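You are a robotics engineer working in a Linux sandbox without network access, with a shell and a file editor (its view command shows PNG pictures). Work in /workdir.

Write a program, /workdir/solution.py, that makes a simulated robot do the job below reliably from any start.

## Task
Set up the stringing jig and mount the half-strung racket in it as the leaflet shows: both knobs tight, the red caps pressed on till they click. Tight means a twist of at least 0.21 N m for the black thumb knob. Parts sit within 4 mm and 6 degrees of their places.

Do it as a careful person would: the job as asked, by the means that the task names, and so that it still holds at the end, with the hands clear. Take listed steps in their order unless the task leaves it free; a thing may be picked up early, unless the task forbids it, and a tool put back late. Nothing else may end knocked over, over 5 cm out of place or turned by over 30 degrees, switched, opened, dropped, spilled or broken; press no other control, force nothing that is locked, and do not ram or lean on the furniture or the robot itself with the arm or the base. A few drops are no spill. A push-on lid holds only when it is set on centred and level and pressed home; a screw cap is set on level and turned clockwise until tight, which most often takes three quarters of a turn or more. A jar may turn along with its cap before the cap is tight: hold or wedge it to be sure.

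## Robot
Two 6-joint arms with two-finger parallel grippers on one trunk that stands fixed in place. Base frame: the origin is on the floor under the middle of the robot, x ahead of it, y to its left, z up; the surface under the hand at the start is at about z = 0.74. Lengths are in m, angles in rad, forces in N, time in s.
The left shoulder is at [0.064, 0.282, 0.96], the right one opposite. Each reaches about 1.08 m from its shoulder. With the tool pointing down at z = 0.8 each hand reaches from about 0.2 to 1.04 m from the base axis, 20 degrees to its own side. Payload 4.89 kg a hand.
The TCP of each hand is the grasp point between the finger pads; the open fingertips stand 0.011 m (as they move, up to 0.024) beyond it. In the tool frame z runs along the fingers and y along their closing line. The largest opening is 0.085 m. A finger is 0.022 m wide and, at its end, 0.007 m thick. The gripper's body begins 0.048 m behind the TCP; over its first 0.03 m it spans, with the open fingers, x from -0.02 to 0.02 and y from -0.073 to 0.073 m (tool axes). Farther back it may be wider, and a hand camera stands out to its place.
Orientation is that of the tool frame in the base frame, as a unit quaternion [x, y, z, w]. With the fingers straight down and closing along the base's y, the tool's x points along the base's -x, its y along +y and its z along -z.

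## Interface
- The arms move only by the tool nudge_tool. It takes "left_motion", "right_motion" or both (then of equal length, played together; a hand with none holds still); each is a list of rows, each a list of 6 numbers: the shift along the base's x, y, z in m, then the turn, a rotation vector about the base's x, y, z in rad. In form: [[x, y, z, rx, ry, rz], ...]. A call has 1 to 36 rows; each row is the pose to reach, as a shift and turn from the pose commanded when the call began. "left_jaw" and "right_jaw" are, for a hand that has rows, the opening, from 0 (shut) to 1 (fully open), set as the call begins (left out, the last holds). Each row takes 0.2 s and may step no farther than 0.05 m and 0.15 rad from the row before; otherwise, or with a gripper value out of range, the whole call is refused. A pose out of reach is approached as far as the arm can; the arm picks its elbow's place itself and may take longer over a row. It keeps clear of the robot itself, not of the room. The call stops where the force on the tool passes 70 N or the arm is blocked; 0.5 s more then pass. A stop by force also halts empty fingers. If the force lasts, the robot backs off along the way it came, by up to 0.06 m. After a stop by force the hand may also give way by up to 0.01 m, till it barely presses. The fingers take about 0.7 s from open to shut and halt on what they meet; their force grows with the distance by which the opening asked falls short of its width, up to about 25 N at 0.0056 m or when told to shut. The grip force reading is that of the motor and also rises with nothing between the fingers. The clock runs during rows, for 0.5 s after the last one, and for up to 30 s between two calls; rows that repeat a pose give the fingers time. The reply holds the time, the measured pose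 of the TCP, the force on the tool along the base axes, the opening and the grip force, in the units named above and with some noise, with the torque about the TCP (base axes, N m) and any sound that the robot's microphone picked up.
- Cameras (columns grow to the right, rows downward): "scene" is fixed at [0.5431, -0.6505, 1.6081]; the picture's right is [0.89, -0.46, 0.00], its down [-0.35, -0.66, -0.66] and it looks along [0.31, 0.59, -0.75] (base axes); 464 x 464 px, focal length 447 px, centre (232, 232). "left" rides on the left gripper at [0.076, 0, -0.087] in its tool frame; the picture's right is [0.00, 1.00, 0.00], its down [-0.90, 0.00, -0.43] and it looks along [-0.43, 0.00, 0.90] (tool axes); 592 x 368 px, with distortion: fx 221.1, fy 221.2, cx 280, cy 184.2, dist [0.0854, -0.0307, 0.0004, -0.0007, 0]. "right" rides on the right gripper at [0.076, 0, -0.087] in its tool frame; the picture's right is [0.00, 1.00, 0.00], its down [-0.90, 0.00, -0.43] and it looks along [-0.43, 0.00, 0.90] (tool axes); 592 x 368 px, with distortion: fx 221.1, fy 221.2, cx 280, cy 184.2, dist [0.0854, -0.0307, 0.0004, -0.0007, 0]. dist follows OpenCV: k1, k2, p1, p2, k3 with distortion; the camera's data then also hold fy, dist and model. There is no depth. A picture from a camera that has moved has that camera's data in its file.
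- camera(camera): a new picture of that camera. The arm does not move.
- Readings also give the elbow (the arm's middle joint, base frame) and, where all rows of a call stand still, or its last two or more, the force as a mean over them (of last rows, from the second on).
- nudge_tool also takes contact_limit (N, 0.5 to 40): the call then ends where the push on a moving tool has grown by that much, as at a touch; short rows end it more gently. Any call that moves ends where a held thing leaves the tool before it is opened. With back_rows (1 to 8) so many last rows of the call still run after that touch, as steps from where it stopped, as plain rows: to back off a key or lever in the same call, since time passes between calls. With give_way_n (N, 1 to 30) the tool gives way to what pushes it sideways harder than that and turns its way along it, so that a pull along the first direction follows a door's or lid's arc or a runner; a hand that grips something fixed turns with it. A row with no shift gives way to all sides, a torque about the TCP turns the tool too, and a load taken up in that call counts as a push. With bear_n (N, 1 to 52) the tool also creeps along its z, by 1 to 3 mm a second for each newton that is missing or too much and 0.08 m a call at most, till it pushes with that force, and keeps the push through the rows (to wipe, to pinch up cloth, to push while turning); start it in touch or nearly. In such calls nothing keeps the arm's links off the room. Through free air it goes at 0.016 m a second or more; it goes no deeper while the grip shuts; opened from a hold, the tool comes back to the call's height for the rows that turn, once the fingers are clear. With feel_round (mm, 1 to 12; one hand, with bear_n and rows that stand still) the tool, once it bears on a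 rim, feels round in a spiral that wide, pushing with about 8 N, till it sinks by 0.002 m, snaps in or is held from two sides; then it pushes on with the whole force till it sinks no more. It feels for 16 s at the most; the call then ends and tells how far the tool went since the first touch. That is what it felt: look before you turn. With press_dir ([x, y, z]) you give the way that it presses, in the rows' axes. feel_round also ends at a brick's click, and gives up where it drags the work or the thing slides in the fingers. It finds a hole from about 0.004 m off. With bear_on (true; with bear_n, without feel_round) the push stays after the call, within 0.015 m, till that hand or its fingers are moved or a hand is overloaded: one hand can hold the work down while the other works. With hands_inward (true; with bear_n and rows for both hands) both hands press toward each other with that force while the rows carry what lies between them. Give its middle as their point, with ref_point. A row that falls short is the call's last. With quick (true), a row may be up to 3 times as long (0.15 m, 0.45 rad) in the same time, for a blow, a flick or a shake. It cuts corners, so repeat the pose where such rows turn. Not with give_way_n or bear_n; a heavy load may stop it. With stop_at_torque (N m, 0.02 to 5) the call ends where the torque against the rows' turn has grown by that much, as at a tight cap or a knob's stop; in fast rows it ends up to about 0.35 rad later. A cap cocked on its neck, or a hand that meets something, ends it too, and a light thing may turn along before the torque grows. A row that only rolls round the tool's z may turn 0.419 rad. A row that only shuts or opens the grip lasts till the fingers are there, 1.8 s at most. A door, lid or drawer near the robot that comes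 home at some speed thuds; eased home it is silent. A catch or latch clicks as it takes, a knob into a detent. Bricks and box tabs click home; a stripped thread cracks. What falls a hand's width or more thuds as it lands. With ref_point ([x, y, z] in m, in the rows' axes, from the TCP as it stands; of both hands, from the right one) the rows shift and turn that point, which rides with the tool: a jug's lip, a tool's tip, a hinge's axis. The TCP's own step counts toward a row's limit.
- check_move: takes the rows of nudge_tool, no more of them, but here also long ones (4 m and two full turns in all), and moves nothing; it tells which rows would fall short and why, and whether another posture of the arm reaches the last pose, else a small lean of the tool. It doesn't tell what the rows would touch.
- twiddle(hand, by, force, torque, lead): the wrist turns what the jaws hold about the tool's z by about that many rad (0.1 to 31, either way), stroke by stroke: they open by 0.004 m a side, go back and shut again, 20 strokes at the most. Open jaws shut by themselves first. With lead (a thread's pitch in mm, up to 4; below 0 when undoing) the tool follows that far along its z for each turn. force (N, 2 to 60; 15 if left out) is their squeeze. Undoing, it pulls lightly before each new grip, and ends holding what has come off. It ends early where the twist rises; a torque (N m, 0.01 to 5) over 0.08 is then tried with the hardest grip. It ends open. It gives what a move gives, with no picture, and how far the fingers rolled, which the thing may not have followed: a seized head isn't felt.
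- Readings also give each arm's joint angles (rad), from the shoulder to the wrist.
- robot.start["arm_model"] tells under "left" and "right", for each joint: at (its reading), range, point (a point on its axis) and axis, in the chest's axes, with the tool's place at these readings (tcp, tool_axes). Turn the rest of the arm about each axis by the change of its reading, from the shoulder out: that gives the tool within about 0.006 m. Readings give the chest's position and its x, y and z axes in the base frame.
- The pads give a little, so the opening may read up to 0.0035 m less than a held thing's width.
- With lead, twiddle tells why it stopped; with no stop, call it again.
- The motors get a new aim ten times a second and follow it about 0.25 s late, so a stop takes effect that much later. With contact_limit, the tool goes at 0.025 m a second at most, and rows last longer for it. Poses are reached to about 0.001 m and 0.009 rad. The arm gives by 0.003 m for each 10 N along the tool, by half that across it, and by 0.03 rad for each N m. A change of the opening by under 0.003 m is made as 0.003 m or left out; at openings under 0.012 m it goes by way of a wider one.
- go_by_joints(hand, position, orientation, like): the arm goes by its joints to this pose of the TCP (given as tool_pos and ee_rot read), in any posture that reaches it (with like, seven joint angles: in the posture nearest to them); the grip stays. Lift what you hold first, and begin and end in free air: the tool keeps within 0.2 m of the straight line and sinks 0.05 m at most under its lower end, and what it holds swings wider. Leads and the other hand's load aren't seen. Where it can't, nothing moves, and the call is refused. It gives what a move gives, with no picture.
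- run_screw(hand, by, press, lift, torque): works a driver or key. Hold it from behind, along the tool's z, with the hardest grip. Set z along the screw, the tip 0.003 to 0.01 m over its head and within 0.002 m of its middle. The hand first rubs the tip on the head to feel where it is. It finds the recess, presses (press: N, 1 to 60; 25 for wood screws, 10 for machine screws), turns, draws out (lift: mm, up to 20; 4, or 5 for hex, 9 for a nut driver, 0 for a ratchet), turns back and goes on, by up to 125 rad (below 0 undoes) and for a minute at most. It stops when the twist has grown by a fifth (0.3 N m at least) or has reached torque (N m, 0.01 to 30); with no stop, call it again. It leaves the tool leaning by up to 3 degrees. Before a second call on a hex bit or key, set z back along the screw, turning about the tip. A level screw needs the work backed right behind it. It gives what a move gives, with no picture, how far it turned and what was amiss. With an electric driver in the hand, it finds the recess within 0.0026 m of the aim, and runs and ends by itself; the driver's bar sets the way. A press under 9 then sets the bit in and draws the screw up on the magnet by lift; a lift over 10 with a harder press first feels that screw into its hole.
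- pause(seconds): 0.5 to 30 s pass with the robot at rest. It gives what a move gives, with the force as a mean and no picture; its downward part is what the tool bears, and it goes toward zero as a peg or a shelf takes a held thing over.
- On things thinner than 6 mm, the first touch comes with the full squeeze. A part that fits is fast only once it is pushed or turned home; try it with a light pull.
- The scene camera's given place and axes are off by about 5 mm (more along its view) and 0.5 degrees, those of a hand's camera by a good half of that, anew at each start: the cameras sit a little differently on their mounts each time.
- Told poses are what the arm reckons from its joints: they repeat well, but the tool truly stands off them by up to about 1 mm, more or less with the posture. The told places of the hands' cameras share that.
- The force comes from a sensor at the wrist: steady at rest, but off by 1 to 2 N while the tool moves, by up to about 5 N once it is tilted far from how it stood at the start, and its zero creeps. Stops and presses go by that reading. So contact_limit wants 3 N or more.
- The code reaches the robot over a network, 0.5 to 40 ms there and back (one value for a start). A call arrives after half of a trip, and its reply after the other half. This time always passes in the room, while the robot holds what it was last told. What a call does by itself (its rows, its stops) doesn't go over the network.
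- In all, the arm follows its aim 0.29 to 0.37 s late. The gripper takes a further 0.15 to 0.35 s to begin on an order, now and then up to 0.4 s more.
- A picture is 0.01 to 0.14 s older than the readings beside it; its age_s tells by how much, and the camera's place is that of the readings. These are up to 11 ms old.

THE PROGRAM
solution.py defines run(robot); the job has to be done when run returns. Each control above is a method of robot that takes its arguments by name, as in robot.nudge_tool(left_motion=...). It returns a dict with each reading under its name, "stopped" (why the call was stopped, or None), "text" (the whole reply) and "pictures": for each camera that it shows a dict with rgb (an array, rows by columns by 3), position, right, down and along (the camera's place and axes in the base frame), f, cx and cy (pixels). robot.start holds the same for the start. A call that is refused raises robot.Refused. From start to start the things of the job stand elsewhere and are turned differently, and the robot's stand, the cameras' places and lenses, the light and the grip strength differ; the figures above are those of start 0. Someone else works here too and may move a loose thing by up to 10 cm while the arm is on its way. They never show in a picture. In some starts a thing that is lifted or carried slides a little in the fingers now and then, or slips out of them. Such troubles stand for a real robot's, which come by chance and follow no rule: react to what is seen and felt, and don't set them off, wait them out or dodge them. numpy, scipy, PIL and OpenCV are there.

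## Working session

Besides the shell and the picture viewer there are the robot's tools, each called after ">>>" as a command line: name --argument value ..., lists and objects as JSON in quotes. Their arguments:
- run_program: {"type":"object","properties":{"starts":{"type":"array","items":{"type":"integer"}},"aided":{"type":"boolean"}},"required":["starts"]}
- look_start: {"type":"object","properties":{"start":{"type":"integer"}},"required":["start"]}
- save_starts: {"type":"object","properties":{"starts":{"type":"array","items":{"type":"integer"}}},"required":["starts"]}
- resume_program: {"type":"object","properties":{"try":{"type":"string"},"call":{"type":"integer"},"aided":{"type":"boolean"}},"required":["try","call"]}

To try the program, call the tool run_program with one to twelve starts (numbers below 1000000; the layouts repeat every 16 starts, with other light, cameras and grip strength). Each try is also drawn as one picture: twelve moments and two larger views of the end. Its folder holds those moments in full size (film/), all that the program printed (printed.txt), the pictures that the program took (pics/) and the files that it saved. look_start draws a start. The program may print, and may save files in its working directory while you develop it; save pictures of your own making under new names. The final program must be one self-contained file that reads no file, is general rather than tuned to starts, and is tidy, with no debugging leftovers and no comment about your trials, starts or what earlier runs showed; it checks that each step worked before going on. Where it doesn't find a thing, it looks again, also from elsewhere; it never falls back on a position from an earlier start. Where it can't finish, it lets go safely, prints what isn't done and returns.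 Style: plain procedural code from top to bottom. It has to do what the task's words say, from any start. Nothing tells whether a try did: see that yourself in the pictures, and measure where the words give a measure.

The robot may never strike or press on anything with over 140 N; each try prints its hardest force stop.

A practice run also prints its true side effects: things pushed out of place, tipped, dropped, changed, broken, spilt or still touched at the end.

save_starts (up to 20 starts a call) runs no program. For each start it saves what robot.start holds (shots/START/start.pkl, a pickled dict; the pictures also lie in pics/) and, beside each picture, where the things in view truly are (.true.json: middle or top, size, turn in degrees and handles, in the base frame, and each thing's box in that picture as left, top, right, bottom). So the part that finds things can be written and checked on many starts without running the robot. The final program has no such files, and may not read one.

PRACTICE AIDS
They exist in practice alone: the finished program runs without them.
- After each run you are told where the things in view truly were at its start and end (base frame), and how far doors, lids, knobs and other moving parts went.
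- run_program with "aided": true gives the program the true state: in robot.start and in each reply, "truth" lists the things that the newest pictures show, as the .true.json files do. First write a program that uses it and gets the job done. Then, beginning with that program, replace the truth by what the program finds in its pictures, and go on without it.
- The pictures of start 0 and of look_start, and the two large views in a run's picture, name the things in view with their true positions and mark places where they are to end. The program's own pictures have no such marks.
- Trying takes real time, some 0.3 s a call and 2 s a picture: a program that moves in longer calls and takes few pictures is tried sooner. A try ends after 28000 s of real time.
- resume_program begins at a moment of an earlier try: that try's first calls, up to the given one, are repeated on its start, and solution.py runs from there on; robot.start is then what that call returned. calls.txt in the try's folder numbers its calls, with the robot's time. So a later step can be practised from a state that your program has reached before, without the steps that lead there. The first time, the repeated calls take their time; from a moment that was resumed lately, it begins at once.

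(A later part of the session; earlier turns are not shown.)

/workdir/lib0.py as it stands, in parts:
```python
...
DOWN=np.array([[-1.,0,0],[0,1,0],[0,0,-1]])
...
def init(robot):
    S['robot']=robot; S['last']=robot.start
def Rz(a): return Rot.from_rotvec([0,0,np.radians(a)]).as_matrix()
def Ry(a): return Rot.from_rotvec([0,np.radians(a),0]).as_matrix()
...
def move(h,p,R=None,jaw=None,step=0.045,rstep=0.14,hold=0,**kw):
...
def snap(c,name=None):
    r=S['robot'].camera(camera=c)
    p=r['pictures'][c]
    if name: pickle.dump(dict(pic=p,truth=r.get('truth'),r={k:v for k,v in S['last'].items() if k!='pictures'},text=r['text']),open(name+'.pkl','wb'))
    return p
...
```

View /workdir/v/a.png

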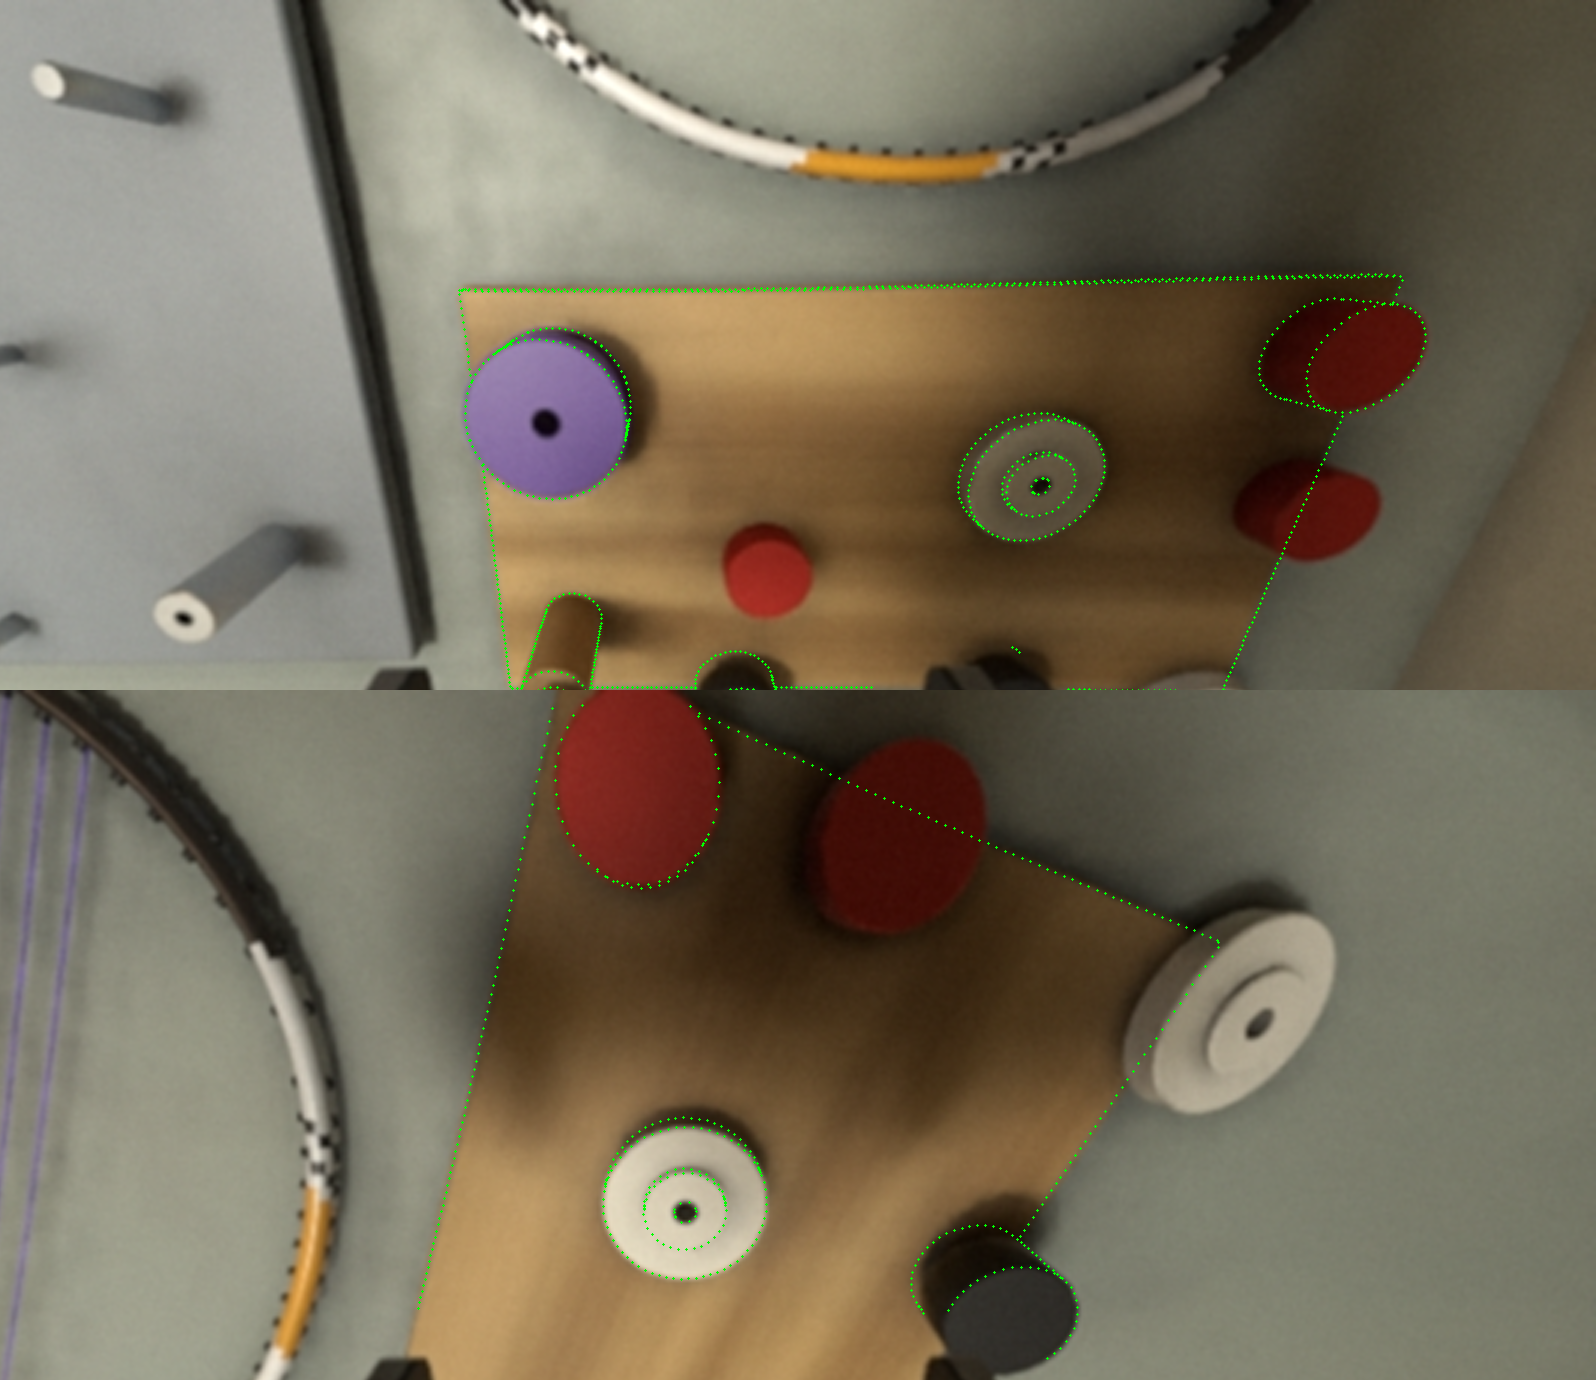

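View /workdir/v/b.png

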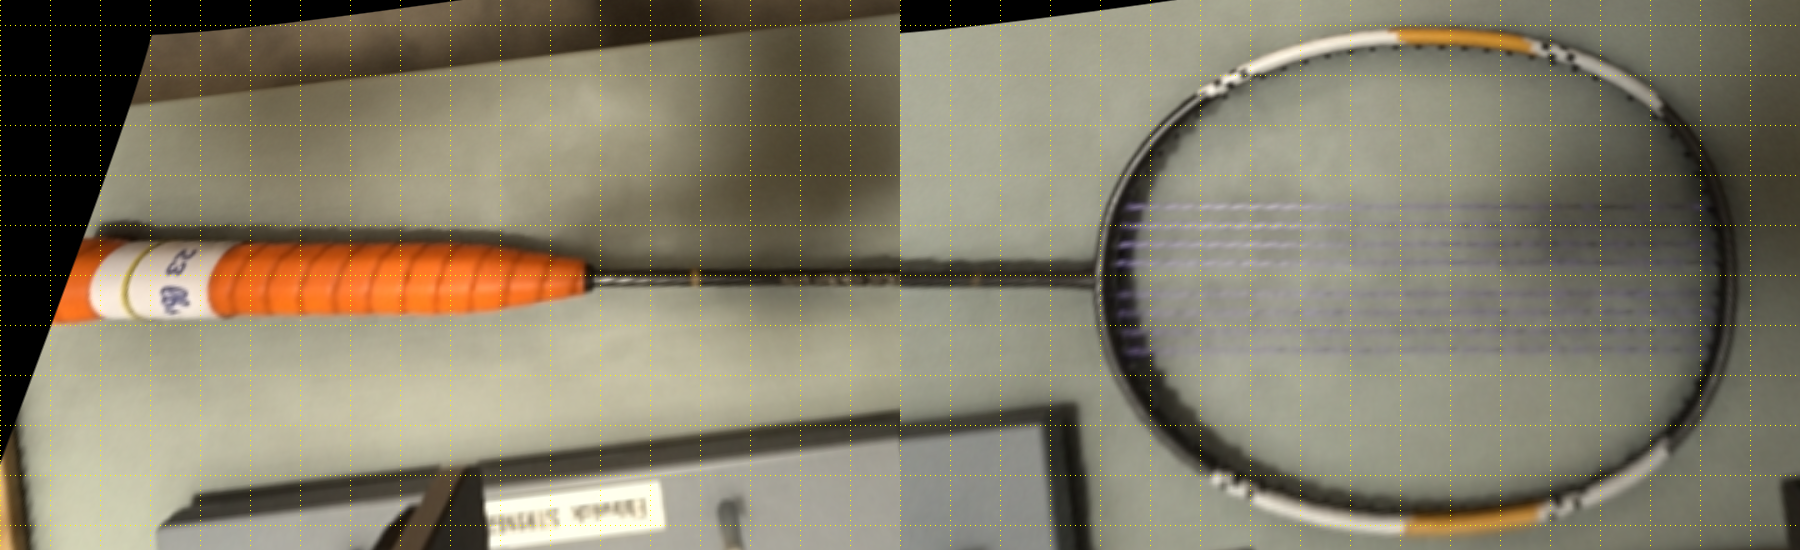

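```bash
cd /workdir; cat lib0.py > solution.py; cat >> solution.py <<'E'
def run(robot):
    init(robot)
    k=[0]
    def shot(h,p,R,**kw):
        k[0]+=1
        move(h,p,R,hold=2,**kw); snap(h,h[0]+'%02d'%k[0])
    D=DOWN
    move('left',[0.55,0.45,1.05],D)
    for p,yaw,t in (([0.70,-0.43,0.92],0,0),([0.86,-0.43,0.92],0,0),([0.86,-0.22,0.92],0,0),([0.70,-0.2,0.92],0,0),([0.80,-0.08,0.9],-70,0),([0.82,0.0,0.9],0,0),([0.84,-0.06,0.9],80,0)):
        shot('right',p,Rz(yaw)@Ry(-t)@D)
    move('right',[0.55,-0.45,1.05],D)
    for p,yaw,t in (([0.72,0.40,0.92],0,0),([0.92,0.54,0.92],0,0),([1.0,0.42,0.92],0,15),([0.92,0.30,0.92],0,0),([0.80,0.15,0.9],70,0),([0.82,0.08,0.9],0,0),([0.84,0.15,0.9],-80,0)):
        shot('left',p,Rz(yaw)@Ry(-t)@D)
E
```

```text
(no output)
```

>>> run_program --starts '[16,17,18,19,20,21,22,23]' --aided true

```text
start 16: the program ran to its end; ended at 39 s after 30 calls; force stops 0; side effects: none; picture: runs/007_start16/film.png
truly, at the start (base frame, m): stringing jig base middle [0.858, -0.011, 0.793], turned -90.0 degrees; silver end post middle [0.768, -0.215, 0.78], turned -90.0 degrees; white clamp disc middle [0.971, 0.523, 0.754], turned -144.0 degrees; silver end post middle [0.843, -0.327, 0.759], turned -85.0 degrees; white clamp disc middle [0.958, 0.453, 0.754], turned -90.0 degrees; blue side post middle [0.708, -0.206, 0.787], turned -90.0 degrees; blue side post middle [0.708, -0.262, 0.787], turned -90.0 degrees; blue side post middle [0.708, -0.318, 0.787], turned -90.0 degrees; blue side post middle [0.842, -0.4, 0.754], turned 86.0 degrees; brass string clamp middle [0.651, -0.22, 0.777], turned -90.0 degrees; brass string clamp middle [0.723, -0.396, 0.777], turned 59.0 degrees; green shaft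 rest middle [0.88, -0.354, 0.768], turned 9.0 degrees; purple string spool middle [0.885, 0.324, 0.761], turned -90.0 degrees; yellow setting awl middle [0.955, 0.305, 0.801], turned -90.0 degrees; half-strung racket middle [0.685, 0.19, 0.751], turned -7.0 degrees; black thumb knob middle [0.93, 0.384, 0.76], turned 47.0 degrees
truly, at the end (base frame, m): stringing jig base middle [0.858, -0.011, 0.793], turned -90.0 degrees; silver end post middle [0.768, -0.215, 0.78], turned -90.0 degrees; silver end post middle [0.843, -0.327, 0.759], turned -85.0 degrees; white clamp disc middle [0.958, 0.453, 0.754], turned -90.0 degrees; blue side post middle [0.708, -0.206, 0.787], turned -90.0 degrees; blue side post middle [0.708, -0.262, 0.787], turned -90.0 degrees; blue side post middle [0.708, -0.318, 0.787], turned -90.0 degrees; blue side post middle [0.842, -0.4, 0.754], turned 86.0 degrees; brass string clamp middle [0.651, -0.22, 0.777], turned -90.0 degrees; brass string clamp middle [0.723, -0.396, 0.777], turned 59.0 degrees; green shaft rest middle [0.88, -0.354, 0.768], turned 9.0 degrees; purple string spool middle [0.885, 0.324, 0.761], turned -90.0 degrees; yellow setting awl middle [0.955, 0.305, 0.801], turned -90.0 degrees; half-strung racket middle [0.685, 0.19, 0.751], turned -7.0 degrees; black thumb knob middle [0.93, 0.384, 0.76], turned 47.0 degrees; black thumb knob middle [0.875, 0.377, 0.76], turned 180.0 degrees
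stopped stopped in row 7 (left hand): the arm was blocked; the commanded pose is now the measured one

start 17: the program ran to its end; ended at 41 s after 30 calls; force stops 0; side effects: none; picture: runs/007_start17/film.png
truly, at the start (base frame, m): stringing jig base middle [0.858, -0.011, 0.793], turned -90.0 degrees; silver end post middle [0.768, -0.215, 0.78], turned -90.0 degrees; white clamp disc middle [0.979, 0.547, 0.754], turned 57.0 degrees; silver end post middle [0.863, -0.362, 0.772], turned 157.0 degrees; white clamp disc middle [0.958, 0.453, 0.754], turned -90.0 degrees; blue side post middle [0.708, -0.206, 0.787], turned -90.0 degrees; blue side post middle [0.708, -0.262, 0.787], turned -90.0 degrees; blue side post middle [0.708, -0.318, 0.787], turned -90.0 degrees; blue side post middle [0.708, -0.374, 0.787], turned -90.0 degrees; brass string clamp middle [0.633, -0.224, 0.777], turned 70.0 degrees; brass string clamp middle [0.651, -0.3, 0.777], turned -90.0 degrees; green shaft rest middle [0.765, -0.351, 0.776], turned -177.0 degrees; purple string spool middle [0.996, 0.356, 0.759], turned 2.0 degrees; yellow setting awl middle [0.955, 0.305, 0.801], turned -90.0 degrees; half-strung racket middle [0.685, 0.19, 0.751], turned -7.0 degrees; black thumb knob middle [0.934, 0.372, 0.76], turned -18.0 degrees
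truly, at the end (base frame, m): stringing jig base middle [0.858, -0.011, 0.793], turned -90.0 degrees; silver end post middle [0.768, -0.215, 0.78], turned -90.0 degrees; silver end post middle [0.863, -0.362, 0.772], turned 157.0 degrees; white clamp disc middle [0.958, 0.453, 0.754], turned -90.0 degrees; blue side post middle [0.708, -0.206, 0.787], turned -90.0 degrees; blue side post middle [0.708, -0.262, 0.787], turned -90.0 degrees; blue side post middle [0.708, -0.318, 0.787], turned -90.0 degrees; blue side post middle [0.708, -0.374, 0.787], turned -90.0 degrees; brass string clamp middle [0.633, -0.224, 0.777], turned 70.0 degrees; brass string clamp middle [0.651, -0.3, 0.777], turned -90.0 degrees; green shaft rest middle [0.765, -0.351, 0.776], turned -177.0 degrees; purple string spool middle [0.996, 0.356, 0.759], turned 2.0 degrees; yellow setting awl middle [0.955, 0.305, 0.801], turned -90.0 degrees; half-strung racket middle [0.685, 0.19, 0.751], turned -7.0 degrees; black thumb knob middle [0.934, 0.372, 0.76], turned -18.0 degrees; black thumb knob middle [0.904, 0.299, 0.76], turned 41.0 degrees
stopped stopped in row 6 (left hand): the arm was blocked; the commanded pose is now the measured one

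start 18: the program ran to its end; ended at 39 s after 30 calls; force stops 0; side effects: none; picture: runs/007_start18/film.png
truly, at the start (base frame, m): stringing jig base middle [0.858, -0.011, 0.793], turned -90.0 degrees; silver end post middle [0.768, -0.215, 0.78], turned -90.0 degrees; white clamp disc middle [0.958, 0.529, 0.754], turned -90.0 degrees; silver end post middle [0.861, -0.314, 0.772], turned 59.0 degrees; white clamp disc middle [0.958, 0.453, 0.754], turned -90.0 degrees; blue side post middle [0.708, -0.206, 0.787], turned -90.0 degrees; blue side post middle [0.708, -0.262, 0.787], turned -90.0 degrees; blue side post middle [0.708, -0.318, 0.787], turned -90.0 degrees; blue side post middle [0.711, -0.364, 0.787], turned 101.0 degrees; brass string clamp middle [0.651, -0.22, 0.777], turned -90.0 degrees; brass string clamp middle [0.651, -0.3, 0.777], turned -90.0 degrees; green shaft rest middle [0.768, -0.365, 0.776], turned -90.0 degrees; purple string spool middle [0.891, 0.315, 0.761], turned 96.0 degrees; yellow setting awl middle [0.955, 0.305, 0.801], turned -90.0 degrees; half-strung racket middle [0.685, 0.19, 0.751], turned -7.0 degrees; black thumb knob middle [0.955, 0.377, 0.76], turned 180.0 degrees
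truly, at the end (base frame, m): stringing jig base middle [0.858, -0.011, 0.793], turned -90.0 degrees; silver end post middle [0.768, -0.215, 0.78], turned -90.0 degrees; silver end post middle [0.861, -0.314, 0.772], turned 59.0 degrees; blue side post middle [0.708, -0.206, 0.787], turned -90.0 degrees; blue side post middle [0.708, -0.262, 0.787], turned -90.0 degrees; blue side post middle [0.708, -0.318, 0.787], turned -90.0 degrees; blue side post middle [0.711, -0.364, 0.787], turned 101.0 degrees; brass string clamp middle [0.651, -0.22, 0.777], turned -90.0 degrees; brass string clamp middle [0.651, -0.3, 0.777], turned -90.0 degrees; green shaft rest middle [0.768, -0.365, 0.776], turned -90.0 degrees; purple string spool middle [0.891, 0.315, 0.761], turned 96.0 degrees; yellow setting awl middle [0.955, 0.305, 0.801], turned -90.0 degrees; half-strung racket middle [0.685, 0.19, 0.751], turned -7.0 degrees; red post cap middle [0.9, 0.541, 0.757], turned -88.0 degrees; red post cap middle [0.88, 0.495, 0.757], turned -5.0 degrees; red post cap middle [0.855, 0.433, 0.757], turned 170.0 degrees
stopped stopped in row 6 (left hand): the arm was blocked; the commanded pose is now the measured one

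start 19: the program ran to its end; ended at 39 s after 30 calls; force stops 0; side effects: none; picture: runs/007_start19/film.png
truly, at the start (base frame, m): stringing jig base middle [0.858, -0.011, 0.793], turned -90.0 degrees; silver end post middle [0.768, -0.215, 0.78], turned -90.0 degrees; white clamp disc middle [0.958, 0.529, 0.754], turned -90.0 degrees; silver end post middle [0.846, -0.349, 0.772], turned -42.0 degrees; white clamp disc middle [0.93, 0.434, 0.754], turned 29.0 degrees; blue side post middle [0.712, -0.185, 0.787], turned 174.0 degrees; blue side post middle [0.708, -0.262, 0.787], turned -90.0 degrees; blue side post middle [0.631, -0.274, 0.787], turned 157.0 degrees; blue side post middle [0.708, -0.34, 0.787], turned -89.0 degrees; brass string clamp middle [0.651, -0.22, 0.777], turned -90.0 degrees; brass string clamp middle [0.612, -0.337, 0.774], turned -177.0 degrees; green shaft rest middle [0.781, -0.354, 0.776], turned 17.0 degrees; purple string spool middle [0.873, 0.305, 0.761], turned -90.0 degrees; yellow setting awl middle [0.955, 0.305, 0.801], turned -90.0 degrees; half-strung racket middle [0.685, 0.19, 0.751], turned -7.0 degrees; black thumb knob middle [0.986, 0.368, 0.76], turned -122.0 degrees
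truly, at the end (base frame, m): stringing jig base middle [0.858, -0.011, 0.793], turned -90.0 degrees; silver end post middle [0.768, -0.215, 0.78], turned -90.0 degrees; white clamp disc middle [0.958, 0.529, 0.754], turned -90.0 degrees; silver end post middle [0.846, -0.349, 0.772], turned -42.0 degrees; white clamp disc middle [0.93, 0.434, 0.754], turned 29.0 degrees; blue side post middle [0.712, -0.185, 0.787], turned 174.0 degrees; blue side post middle [0.708, -0.262, 0.787], turned -90.0 degrees; blue side post middle [0.631, -0.274, 0.787], turned 157.0 degrees; blue side post middle [0.708, -0.34, 0.787], turned -89.0 degrees; brass string clamp middle [0.651, -0.22, 0.777], turned -90.0 degrees; brass string clamp middle [0.612, -0.337, 0.774], turned -177.0 degrees; green shaft rest middle [0.781, -0.354, 0.776], turned 17.0 degrees; purple string spool middle [0.873, 0.305, 0.761], turned -90.0 degrees; yellow setting awl middle [0.955, 0.305, 0.801], turned -90.0 degrees; half-strung racket middle [0.685, 0.19, 0.751], turned -7.0 degrees; black thumb knob middle [0.986, 0.368, 0.76], turned -122.0 degrees
stopped stopped in row 7 (left hand): the arm was blocked; the commanded pose is now the measured one

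start 20: the program ran to its end; ended at 40 s after 30 calls; force stops 0; side effects: none; picture: runs/007_start20/film.png
truly, at the start (base frame, m): stringing jig base middle [0.858, 0.039, 0.793], turned -90.0 degrees; silver end post middle [0.764, -0.162, 0.78], turned -89.0 degrees; white clamp disc middle [0.982, 0.615, 0.752], turned 70.0 degrees; silver end post middle [0.762, -0.253, 0.78], turned -167.0 degrees; white clamp disc middle [0.995, 0.504, 0.752], turned 28.0 degrees; blue side post middle [0.704, -0.154, 0.787], turned -89.0 degrees; blue side post middle [0.705, -0.21, 0.787], turned -89.0 degrees; blue side post middle [0.741, -0.392, 0.754], turned 6.0 degrees; blue side post middle [0.842, -0.313, 0.754], turned 97.0 degrees; brass string clamp middle [0.631, -0.176, 0.777], turned -35.0 degrees; brass string clamp middle [0.648, -0.248, 0.777], turned -89.0 degrees; green shaft rest middle [0.82, -0.29, 0.768], turned -102.0 degrees; purple string spool middle [0.873, 0.355, 0.761], turned -90.0 degrees; yellow setting awl middle [0.955, 0.355, 0.801], turned -90.0 degrees; half-strung racket middle [0.685, 0.24, 0.751], turned -7.0 degrees; black thumb knob middle [0.955, 0.427, 0.76], turned 180.0 degrees
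truly, at the end (base frame, m): stringing jig base middle [0.858, 0.039, 0.793], turned -90.0 degrees; silver end post middle [0.764, -0.162, 0.78], turned -89.0 degrees; silver end post middle [0.762, -0.253, 0.78], turned -167.0 degrees; blue side post middle [0.704, -0.154, 0.787], turned -89.0 degrees; blue side post middle [0.705, -0.21, 0.787], turned -89.0 degrees; blue side post middle [0.741, -0.392, 0.754], turned 6.0 degrees; blue side post middle [0.842, -0.313, 0.754], turned 97.0 degrees; brass string clamp middle [0.631, -0.176, 0.777], turned -35.0 degrees; brass string clamp middle [0.648, -0.248, 0.777], turned -89.0 degrees; green shaft rest middle [0.82, -0.29, 0.768], turned -102.0 degrees; purple string spool middle [0.873, 0.355, 0.761], turned -90.0 degrees; half-strung racket middle [0.685, 0.24, 0.751], turned -7.0 degrees; red post cap middle [0.859, 0.589, 0.757], turned 180.0 degrees; red post cap middle [0.859, 0.493, 0.757], turned 180.0 degrees; red post cap middle [0.665, -0.32, 0.757], turned -72.0 degrees; stringing jig leaflet middle [1.156, 0.088, 0.873], turned -89.0 degrees

start 21: the program ran to its end; ended at 38 s after 30 calls; force stops 0; side effects: none; picture: runs/007_start21/film.png
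truly, at the start (base frame, m): stringing jig base middle [0.858, 0.039, 0.793], turned -90.0 degrees; silver end post middle [0.76, -0.173, 0.78], turned -86.0 degrees; white clamp disc middle [1.073, 0.548, 0.746], turned 123.0 degrees; silver end post middle [0.842, -0.325, 0.772], turned 147.0 degrees; white clamp disc middle [0.954, 0.488, 0.754], turned 87.0 degrees; blue side post middle [0.684, -0.153, 0.787], turned 45.0 degrees; blue side post middle [0.703, -0.224, 0.787], turned -86.0 degrees; blue side post middle [0.707, -0.28, 0.787], turned -86.0 degrees; blue side post middle [0.679, -0.331, 0.787], turned 102.0 degrees; brass string clamp middle [0.623, -0.201, 0.777], turned 170.0 degrees; brass string clamp middle [0.649, -0.265, 0.777], turned -86.0 degrees; green shaft rest middle [0.77, -0.323, 0.776], turned -86.0 degrees; purple string spool middle [0.873, 0.355, 0.761], turned -90.0 degrees; yellow setting awl middle [0.955, 0.355, 0.801], turned -90.0 degrees; half-strung racket middle [0.685, 0.24, 0.751], turned -7.0 degrees; black thumb knob middle [0.955, 0.427, 0.76], turned 180.0 degrees
truly, at the end (base frame, m): stringing jig base middle [0.858, 0.039, 0.793], turned -90.0 degrees; silver end post middle [0.76, -0.173, 0.78], turned -86.0 degrees; silver end post middle [0.842, -0.325, 0.772], turned 147.0 degrees; blue side post middle [0.684, -0.153, 0.787], turned 45.0 degrees; blue side post middle [0.703, -0.224, 0.787], turned -86.0 degrees; blue side post middle [0.707, -0.28, 0.787], turned -86.0 degrees; blue side post middle [0.679, -0.331, 0.787], turned 102.0 degrees; brass string clamp middle [0.623, -0.201, 0.777], turned 170.0 degrees; brass string clamp middle [0.649, -0.265, 0.777], turned -86.0 degrees; green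 shaft rest middle [0.77, -0.323, 0.776], turned -86.0 degrees; purple string spool middle [0.873, 0.355, 0.761], turned -90.0 degrees; half-strung racket middle [0.685, 0.24, 0.751], turned -7.0 degrees; black thumb knob middle [0.865, 0.443, 0.76], turned -97.0 degrees; red post cap middle [0.899, 0.541, 0.757], turned 180.0 degrees; red post cap middle [0.859, 0.493, 0.757], turned 180.0 degrees; red post cap middle [0.622, -0.359, 0.754], turned 146.0 degrees

start 22: the program ran to its end; ended at 38 s after 30 calls; force stops 0; side effects: none; picture: runs/007_start22/film.png
truly, at the start (base frame, m): stringing jig base middle [0.858, -0.011, 0.793], turned -90.0 degrees; silver end post middle [0.866, -0.314, 0.772], turned -113.0 degrees; white clamp disc middle [0.968, 0.513, 0.754], turned 167.0 degrees; silver end post middle [0.763, -0.282, 0.78], turned -90.0 degrees; white clamp disc middle [0.999, 0.297, 0.751], turned -94.0 degrees; blue side post middle [0.703, -0.198, 0.787], turned -90.0 degrees; blue side post middle [0.703, -0.254, 0.787], turned -90.0 degrees; blue side post middle [0.703, -0.31, 0.787], turned -90.0 degrees; blue side post middle [0.787, -0.391, 0.787], turned 49.0 degrees; brass string clamp middle [0.633, -0.189, 0.777], turned -163.0 degrees; brass string clamp middle [0.63, -0.282, 0.777], turned 88.0 degrees; green shaft rest middle [0.824, -0.376, 0.753], turned -117.0 degrees; purple string spool middle [0.873, 0.305, 0.761], turned -90.0 degrees; yellow setting awl middle [0.955, 0.305, 0.801], turned -90.0 degrees; half-strung racket middle [0.685, 0.19, 0.751], turned -7.0 degrees; black thumb knob middle [0.953, 0.417, 0.76], turned 164.0 degrees
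truly, at the end (base frame, m): stringing jig base middle [0.858, -0.011, 0.793], turned -90.0 degrees; silver end post middle [0.866, -0.314, 0.772], turned -113.0 degrees; silver end post middle [0.763, -0.282, 0.78], turned -90.0 degrees; white clamp disc middle [0.999, 0.297, 0.751], turned -94.0 degrees; blue side post middle [0.703, -0.198, 0.787], turned -90.0 degrees; blue side post middle [0.703, -0.254, 0.787], turned -90.0 degrees; blue side post middle [0.703, -0.31, 0.787], turned -90.0 degrees; blue side post middle [0.787, -0.391, 0.787], turned 49.0 degrees; brass string clamp middle [0.633, -0.189, 0.777], turned -163.0 degrees; brass string clamp middle [0.63, -0.282, 0.777], turned 88.0 degrees; green shaft rest middle [0.824, -0.376, 0.753], turned -117.0 degrees; purple string spool middle [0.873, 0.305, 0.761], turned -90.0 degrees; yellow setting awl middle [0.955, 0.305, 0.801], turned -90.0 degrees; half-strung racket middle [0.685, 0.19, 0.751], turned -7.0 degrees; black thumb knob middle [0.953, 0.417, 0.76], turned 164.0 degrees; black thumb knob middle [0.875, 0.377, 0.76], turned 180.0 degrees
stopped stopped in row 6 (left hand): the arm was blocked (forearm on something outside); the commanded pose is now the measured one

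start 23: the program ran to its end; ended at 39 s after 30 calls; force stops 0; side effects: none; picture: runs/007_start23/film.png
truly, at the start (base frame, m): stringing jig base middle [0.858, -0.011, 0.793], turned -90.0 degrees; silver end post middle [0.768, -0.215, 0.78], turned -90.0 degrees; white clamp disc middle [0.958, 0.529, 0.754], turned -90.0 degrees; silver end post middle [0.876, -0.364, 0.772], turned 153.0 degrees; white clamp disc middle [0.918, 0.452, 0.754], turned -55.0 degrees; blue side post middle [0.708, -0.206, 0.787], turned -90.0 degrees; blue side post middle [0.708, -0.262, 0.787], turned -90.0 degrees; blue side post middle [0.708, -0.318, 0.787], turned -90.0 degrees; blue side post middle [0.721, -0.378, 0.787], turned 147.0 degrees; brass string clamp middle [0.617, -0.242, 0.775], turned -45.0 degrees; brass string clamp middle [0.629, -0.324, 0.777], turned 160.0 degrees; green shaft rest middle [0.819, -0.44, 0.753], turned -101.0 degrees; purple string spool middle [0.873, 0.305, 0.761], turned -90.0 degrees; yellow setting awl middle [0.955, 0.305, 0.801], turned -90.0 degrees; half-strung racket middle [0.685, 0.19, 0.751], turned -7.0 degrees; black thumb knob middle [1.021, 0.462, 0.756], turned -92.0 degrees
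truly, at the end (base frame, m): stringing jig base middle [0.858, -0.011, 0.793], turned -90.0 degrees; silver end post middle [0.768, -0.215, 0.78], turned -90.0 degrees; white clamp disc middle [0.958, 0.529, 0.754], turned -90.0 degrees; silver end post middle [0.876, -0.364, 0.772], turned 153.0 degrees; white clamp disc middle [0.918, 0.452, 0.754], turned -55.0 degrees; blue side post middle [0.708, -0.206, 0.787], turned -90.0 degrees; blue side post middle [0.708, -0.262, 0.787], turned -90.0 degrees; blue side post middle [0.708, -0.318, 0.787], turned -90.0 degrees; blue side post middle [0.721, -0.378, 0.787], turned 147.0 degrees; brass string clamp middle [0.617, -0.242, 0.775], turned -45.0 degrees; brass string clamp middle [0.629, -0.324, 0.777], turned 160.0 degrees; green shaft rest middle [0.819, -0.44, 0.753], turned -101.0 degrees; purple string spool middle [0.873, 0.305, 0.761], turned -90.0 degrees; yellow setting awl middle [0.955, 0.305, 0.801], turned -90.0 degrees; half-strung racket middle [0.685, 0.19, 0.751], turned -7.0 degrees; black thumb knob middle [1.021, 0.462, 0.756], turned -92.0 degrees
stopped stopped in row 6 (left hand): the arm was blocked; the commanded pose is now the measured one
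```

```bash
cd /workdir && ls && cat lib0.py && cat solution.py | tail -60 && cat runs/007_start16/printed.txt | tail -30
```

```text
crop.py
geo0.py
lib0.py
m1.py
m2.py
m3.py
meas0.py
mont.py
pics
pm.py
runs
shots
solution.py
src
start0
v
import numpy as np, cv2, pickle, time
from scipy.spatial.transform import Rotation as Rot
np.set_printoptions(precision=4,suppress=True,linewidth=150)
DOWN=np.array([[-1.,0,0],[0,1,0],[0,0,-1]])
CAM=np.array([0.076,0,-0.0865]); ALONG=np.array([-0.43,0,0.903])
S={}
def init(robot):
    S['robot']=robot; S['last']=robot.start
def Rz(a): return Rot.from_rotvec([0,0,np.radians(a)]).as_matrix()
def Ry(a): return Rot.from_rotvec([0,np.radians(a),0]).as_matrix()
def Rx(a): return Rot.from_rotvec([np.radians(a),0,0]).as_matrix()
def meas(h):
    r=S['last'];return np.array(r[h+'_tool_pos']),Rot.from_quat(r[h+'_ee_rot']).as_matrix()
def ik(h,p,R):
    side=1 if h=='right' else -1
    base=np.array([0.06,-0.42*side,0.96]);P5=p-0.242*R[:,2];d=P5-base
    q1=np.arctan2(d[1],d[0])-side*np.arcsin(0.134/np.hypot(d[0],d[1]))
    e=np.array([np.cos(q1),np.sin(q1),0]);n=np.array([-e[1],e[0],0])
    a5=np.cross(R[:,2],n);a5/=np.linalg.norm(a5);W=P5-0.1*a5
    return np.hypot((W-base)@e,W[2]-base[2]),np.arctan2(a5@R[:,1],-a5@R[:,0]),W
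def move(h,p,R=None,jaw=None,step=0.045,rstep=0.14,hold=0,**kw):
    p0,R0=meas(h); p=np.array(p,float)
    if R is None:R=R0
    if ik(h,p,R)[0]>0.812: print('FAR',h,p,ik(h,p,R))
    rv=Rot.from_matrix(R@R0.T).as_rotvec()
    n=max(1,int(np.ceil(max(np.linalg.norm(p-p0)/step,np.linalg.norm(rv)/rstep))))
    rows=[list((p-p0)*k/n)+list(rv*k/n) for k in range(1,n+1)]
    rows+= [rows[-1]]*hold
    a={h+'_motion':rows}
    if jaw is not None:a[h+'_jaw']=jaw
    r=S['robot'].nudge_tool(**a,**kw);S['last']=r
    if r['stopped']: print('stopped',r['stopped'])
    elif np.linalg.norm(meas(h)[0]-p)>0.003: print('short',h,p,meas(h)[0])
    return r
def snap(c,name=None):
    r=S['robot'].camera(camera=c)
    p=r['pictures'][c]
    if name: pickle.dump(dict(pic=p,truth=r.get('truth'),r={k:v for k,v in S['last'].items() if k!='pictures'},text=r['text']),open(name+'.pkl','wb'))
    return p
def view(h,target,R,d,name=None,up=0.3):
    dirn=R@(ALONG+up*np.array([0.903,0,0.43]));dirn/=np.linalg.norm(dirn)
    p=np.array(target)-d*dirn-R@CAM
    move(h,p,R,hold=1)
    print(name,p,ik(h,p,R)[:2],S['last'][h+'_joint angles'][-1])
    return snap(h,name)
import numpy as np, cv2, pickle, time
from scipy.spatial.transform import Rotation as Rot
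np.set_printoptions(precision=4,suppress=True,linewidth=150)
DOWN=np.array([[-1.,0,0],[0,1,0],[0,0,-1]])
CAM=np.array([0.076,0,-0.0865]); ALONG=np.array([-0.43,0,0.903])
S={}
def init(robot):
    S['robot']=robot; S['last']=robot.start
def Rz(a): return Rot.from_rotvec([0,0,np.radians(a)]).as_matrix()
def Ry(a): return Rot.from_rotvec([0,np.radians(a),0]).as_matrix()
def Rx(a): return Rot.from_rotvec([np.radians(a),0,0]).as_matrix()
def meas(h):
    r=S['last'];return np.array(r[h+'_tool_pos']),Rot.from_quat(r[h+'_ee_rot']).as_matrix()
def ik(h,p,R):
    side=1 if h=='right' else -1
    base=np.array([0.06,-0.42*side,0.96]);P5=p-0.242*R[:,2];d=P5-base
    q1=np.arctan2(d[1],d[0])-side*np.arcsin(0.134/np.hypot(d[0],d[1]))
    e=np.array([np.cos(q1),np.sin(q1),0]);n=np.array([-e[1],e[0],0])
    a5=np.cross(R[:,2],n);a5/=np.linalg.norm(a5);W=P5-0.1*a5
    return np.hypot((W-base)@e,W[2]-base[2]),np.arctan2(a5@R[:,1],-a5@R[:,0]),W
def move(h,p,R=None,jaw=None,step=0.045,rstep=0.14,hold=0,**kw):
    p0,R0=meas(h); p=np.array(p,float)
    if R is None:R=R0
    if ik(h,p,R)[0]>0.812: print('FAR',h,p,ik(h,p,R))
    rv=Rot.from_matrix(R@R0.T).as_rotvec()
    n=max(1,int(np.ceil(max(np.linalg.norm(p-p0)/step,np.linalg.norm(rv)/rstep))))
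    rows=[list((p-p0)*k/n)+list(rv*k/n) for k in range(1,n+1)]
    rows+= [rows[-1]]*hold
    a={h+'_motion':rows}
    if jaw is not None:a[h+'_jaw']=jaw
    r=S['robot'].nudge_tool(**a,**kw);S['last']=r
    if r['stopped']: print('stopped',r['stopped'])
    elif np.linalg.norm(meas(h)[0]-p)>0.003: print('short',h,p,meas(h)[0])
    return r
def snap(c,name=None):
    r=S['robot'].camera(camera=c)
    p=r['pictures'][c]
    if name: pickle.dump(dict(pic=p,truth=r.get('truth'),r={k:v for k,v in S['last'].items() if k!='pictures'},text=r['text']),open(name+'.pkl','wb'))
    return p
def view(h,target,R,d,name=None,up=0.3):
    dirn=R@(ALONG+up*np.array([0.903,0,0.43]));dirn/=np.linalg.norm(dirn)
    p=np.array(target)-d*dirn-R@CAM
    move(h,p,R,hold=1)
    print(name,p,ik(h,p,R)[:2],S['last'][h+'_joint angles'][-1])
    return snap(h,name)
def run(robot):
    init(robot)
    k=[0]
    def shot(h,p,R,**kw):
        k[0]+=1
        move(h,p,R,hold=2,**kw); snap(h,h[0]+'%02d'%k[0])
    D=DOWN
    move('left',[0.55,0.45,1.05],D)
    for p,yaw,t in (([0.70,-0.43,0.92],0,0),([0.86,-0.43,0.92],0,0),([0.86,-0.22,0.92],0,0),([0.70,-0.2,0.92],0,0),([0.80,-0.08,0.9],-70,0),([0.82,0.0,0.9],0,0),([0.84,-0.06,0.9],80,0)):
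        shot('right',p,Rz(yaw)@Ry(-t)@D)
    move('right',[0.55,-0.45,1.05],D)
    for p,yaw,t in (([0.72,0.40,0.92],0,0),([0.92,0.54,0.92],0,0),([1.0,0.42,0.92],0,15),([0.92,0.30,0.92],0,0),([0.80,0.15,0.9],70,0),([0.82,0.08,0.9],0,0),([0.84,0.15,0.9],-80,0)):
        shot('left',p,Rz(yaw)@Ry(-t)@D)
stopped stopped in row 7 (left hand): the arm was blocked; the commanded pose is now the measured one
```

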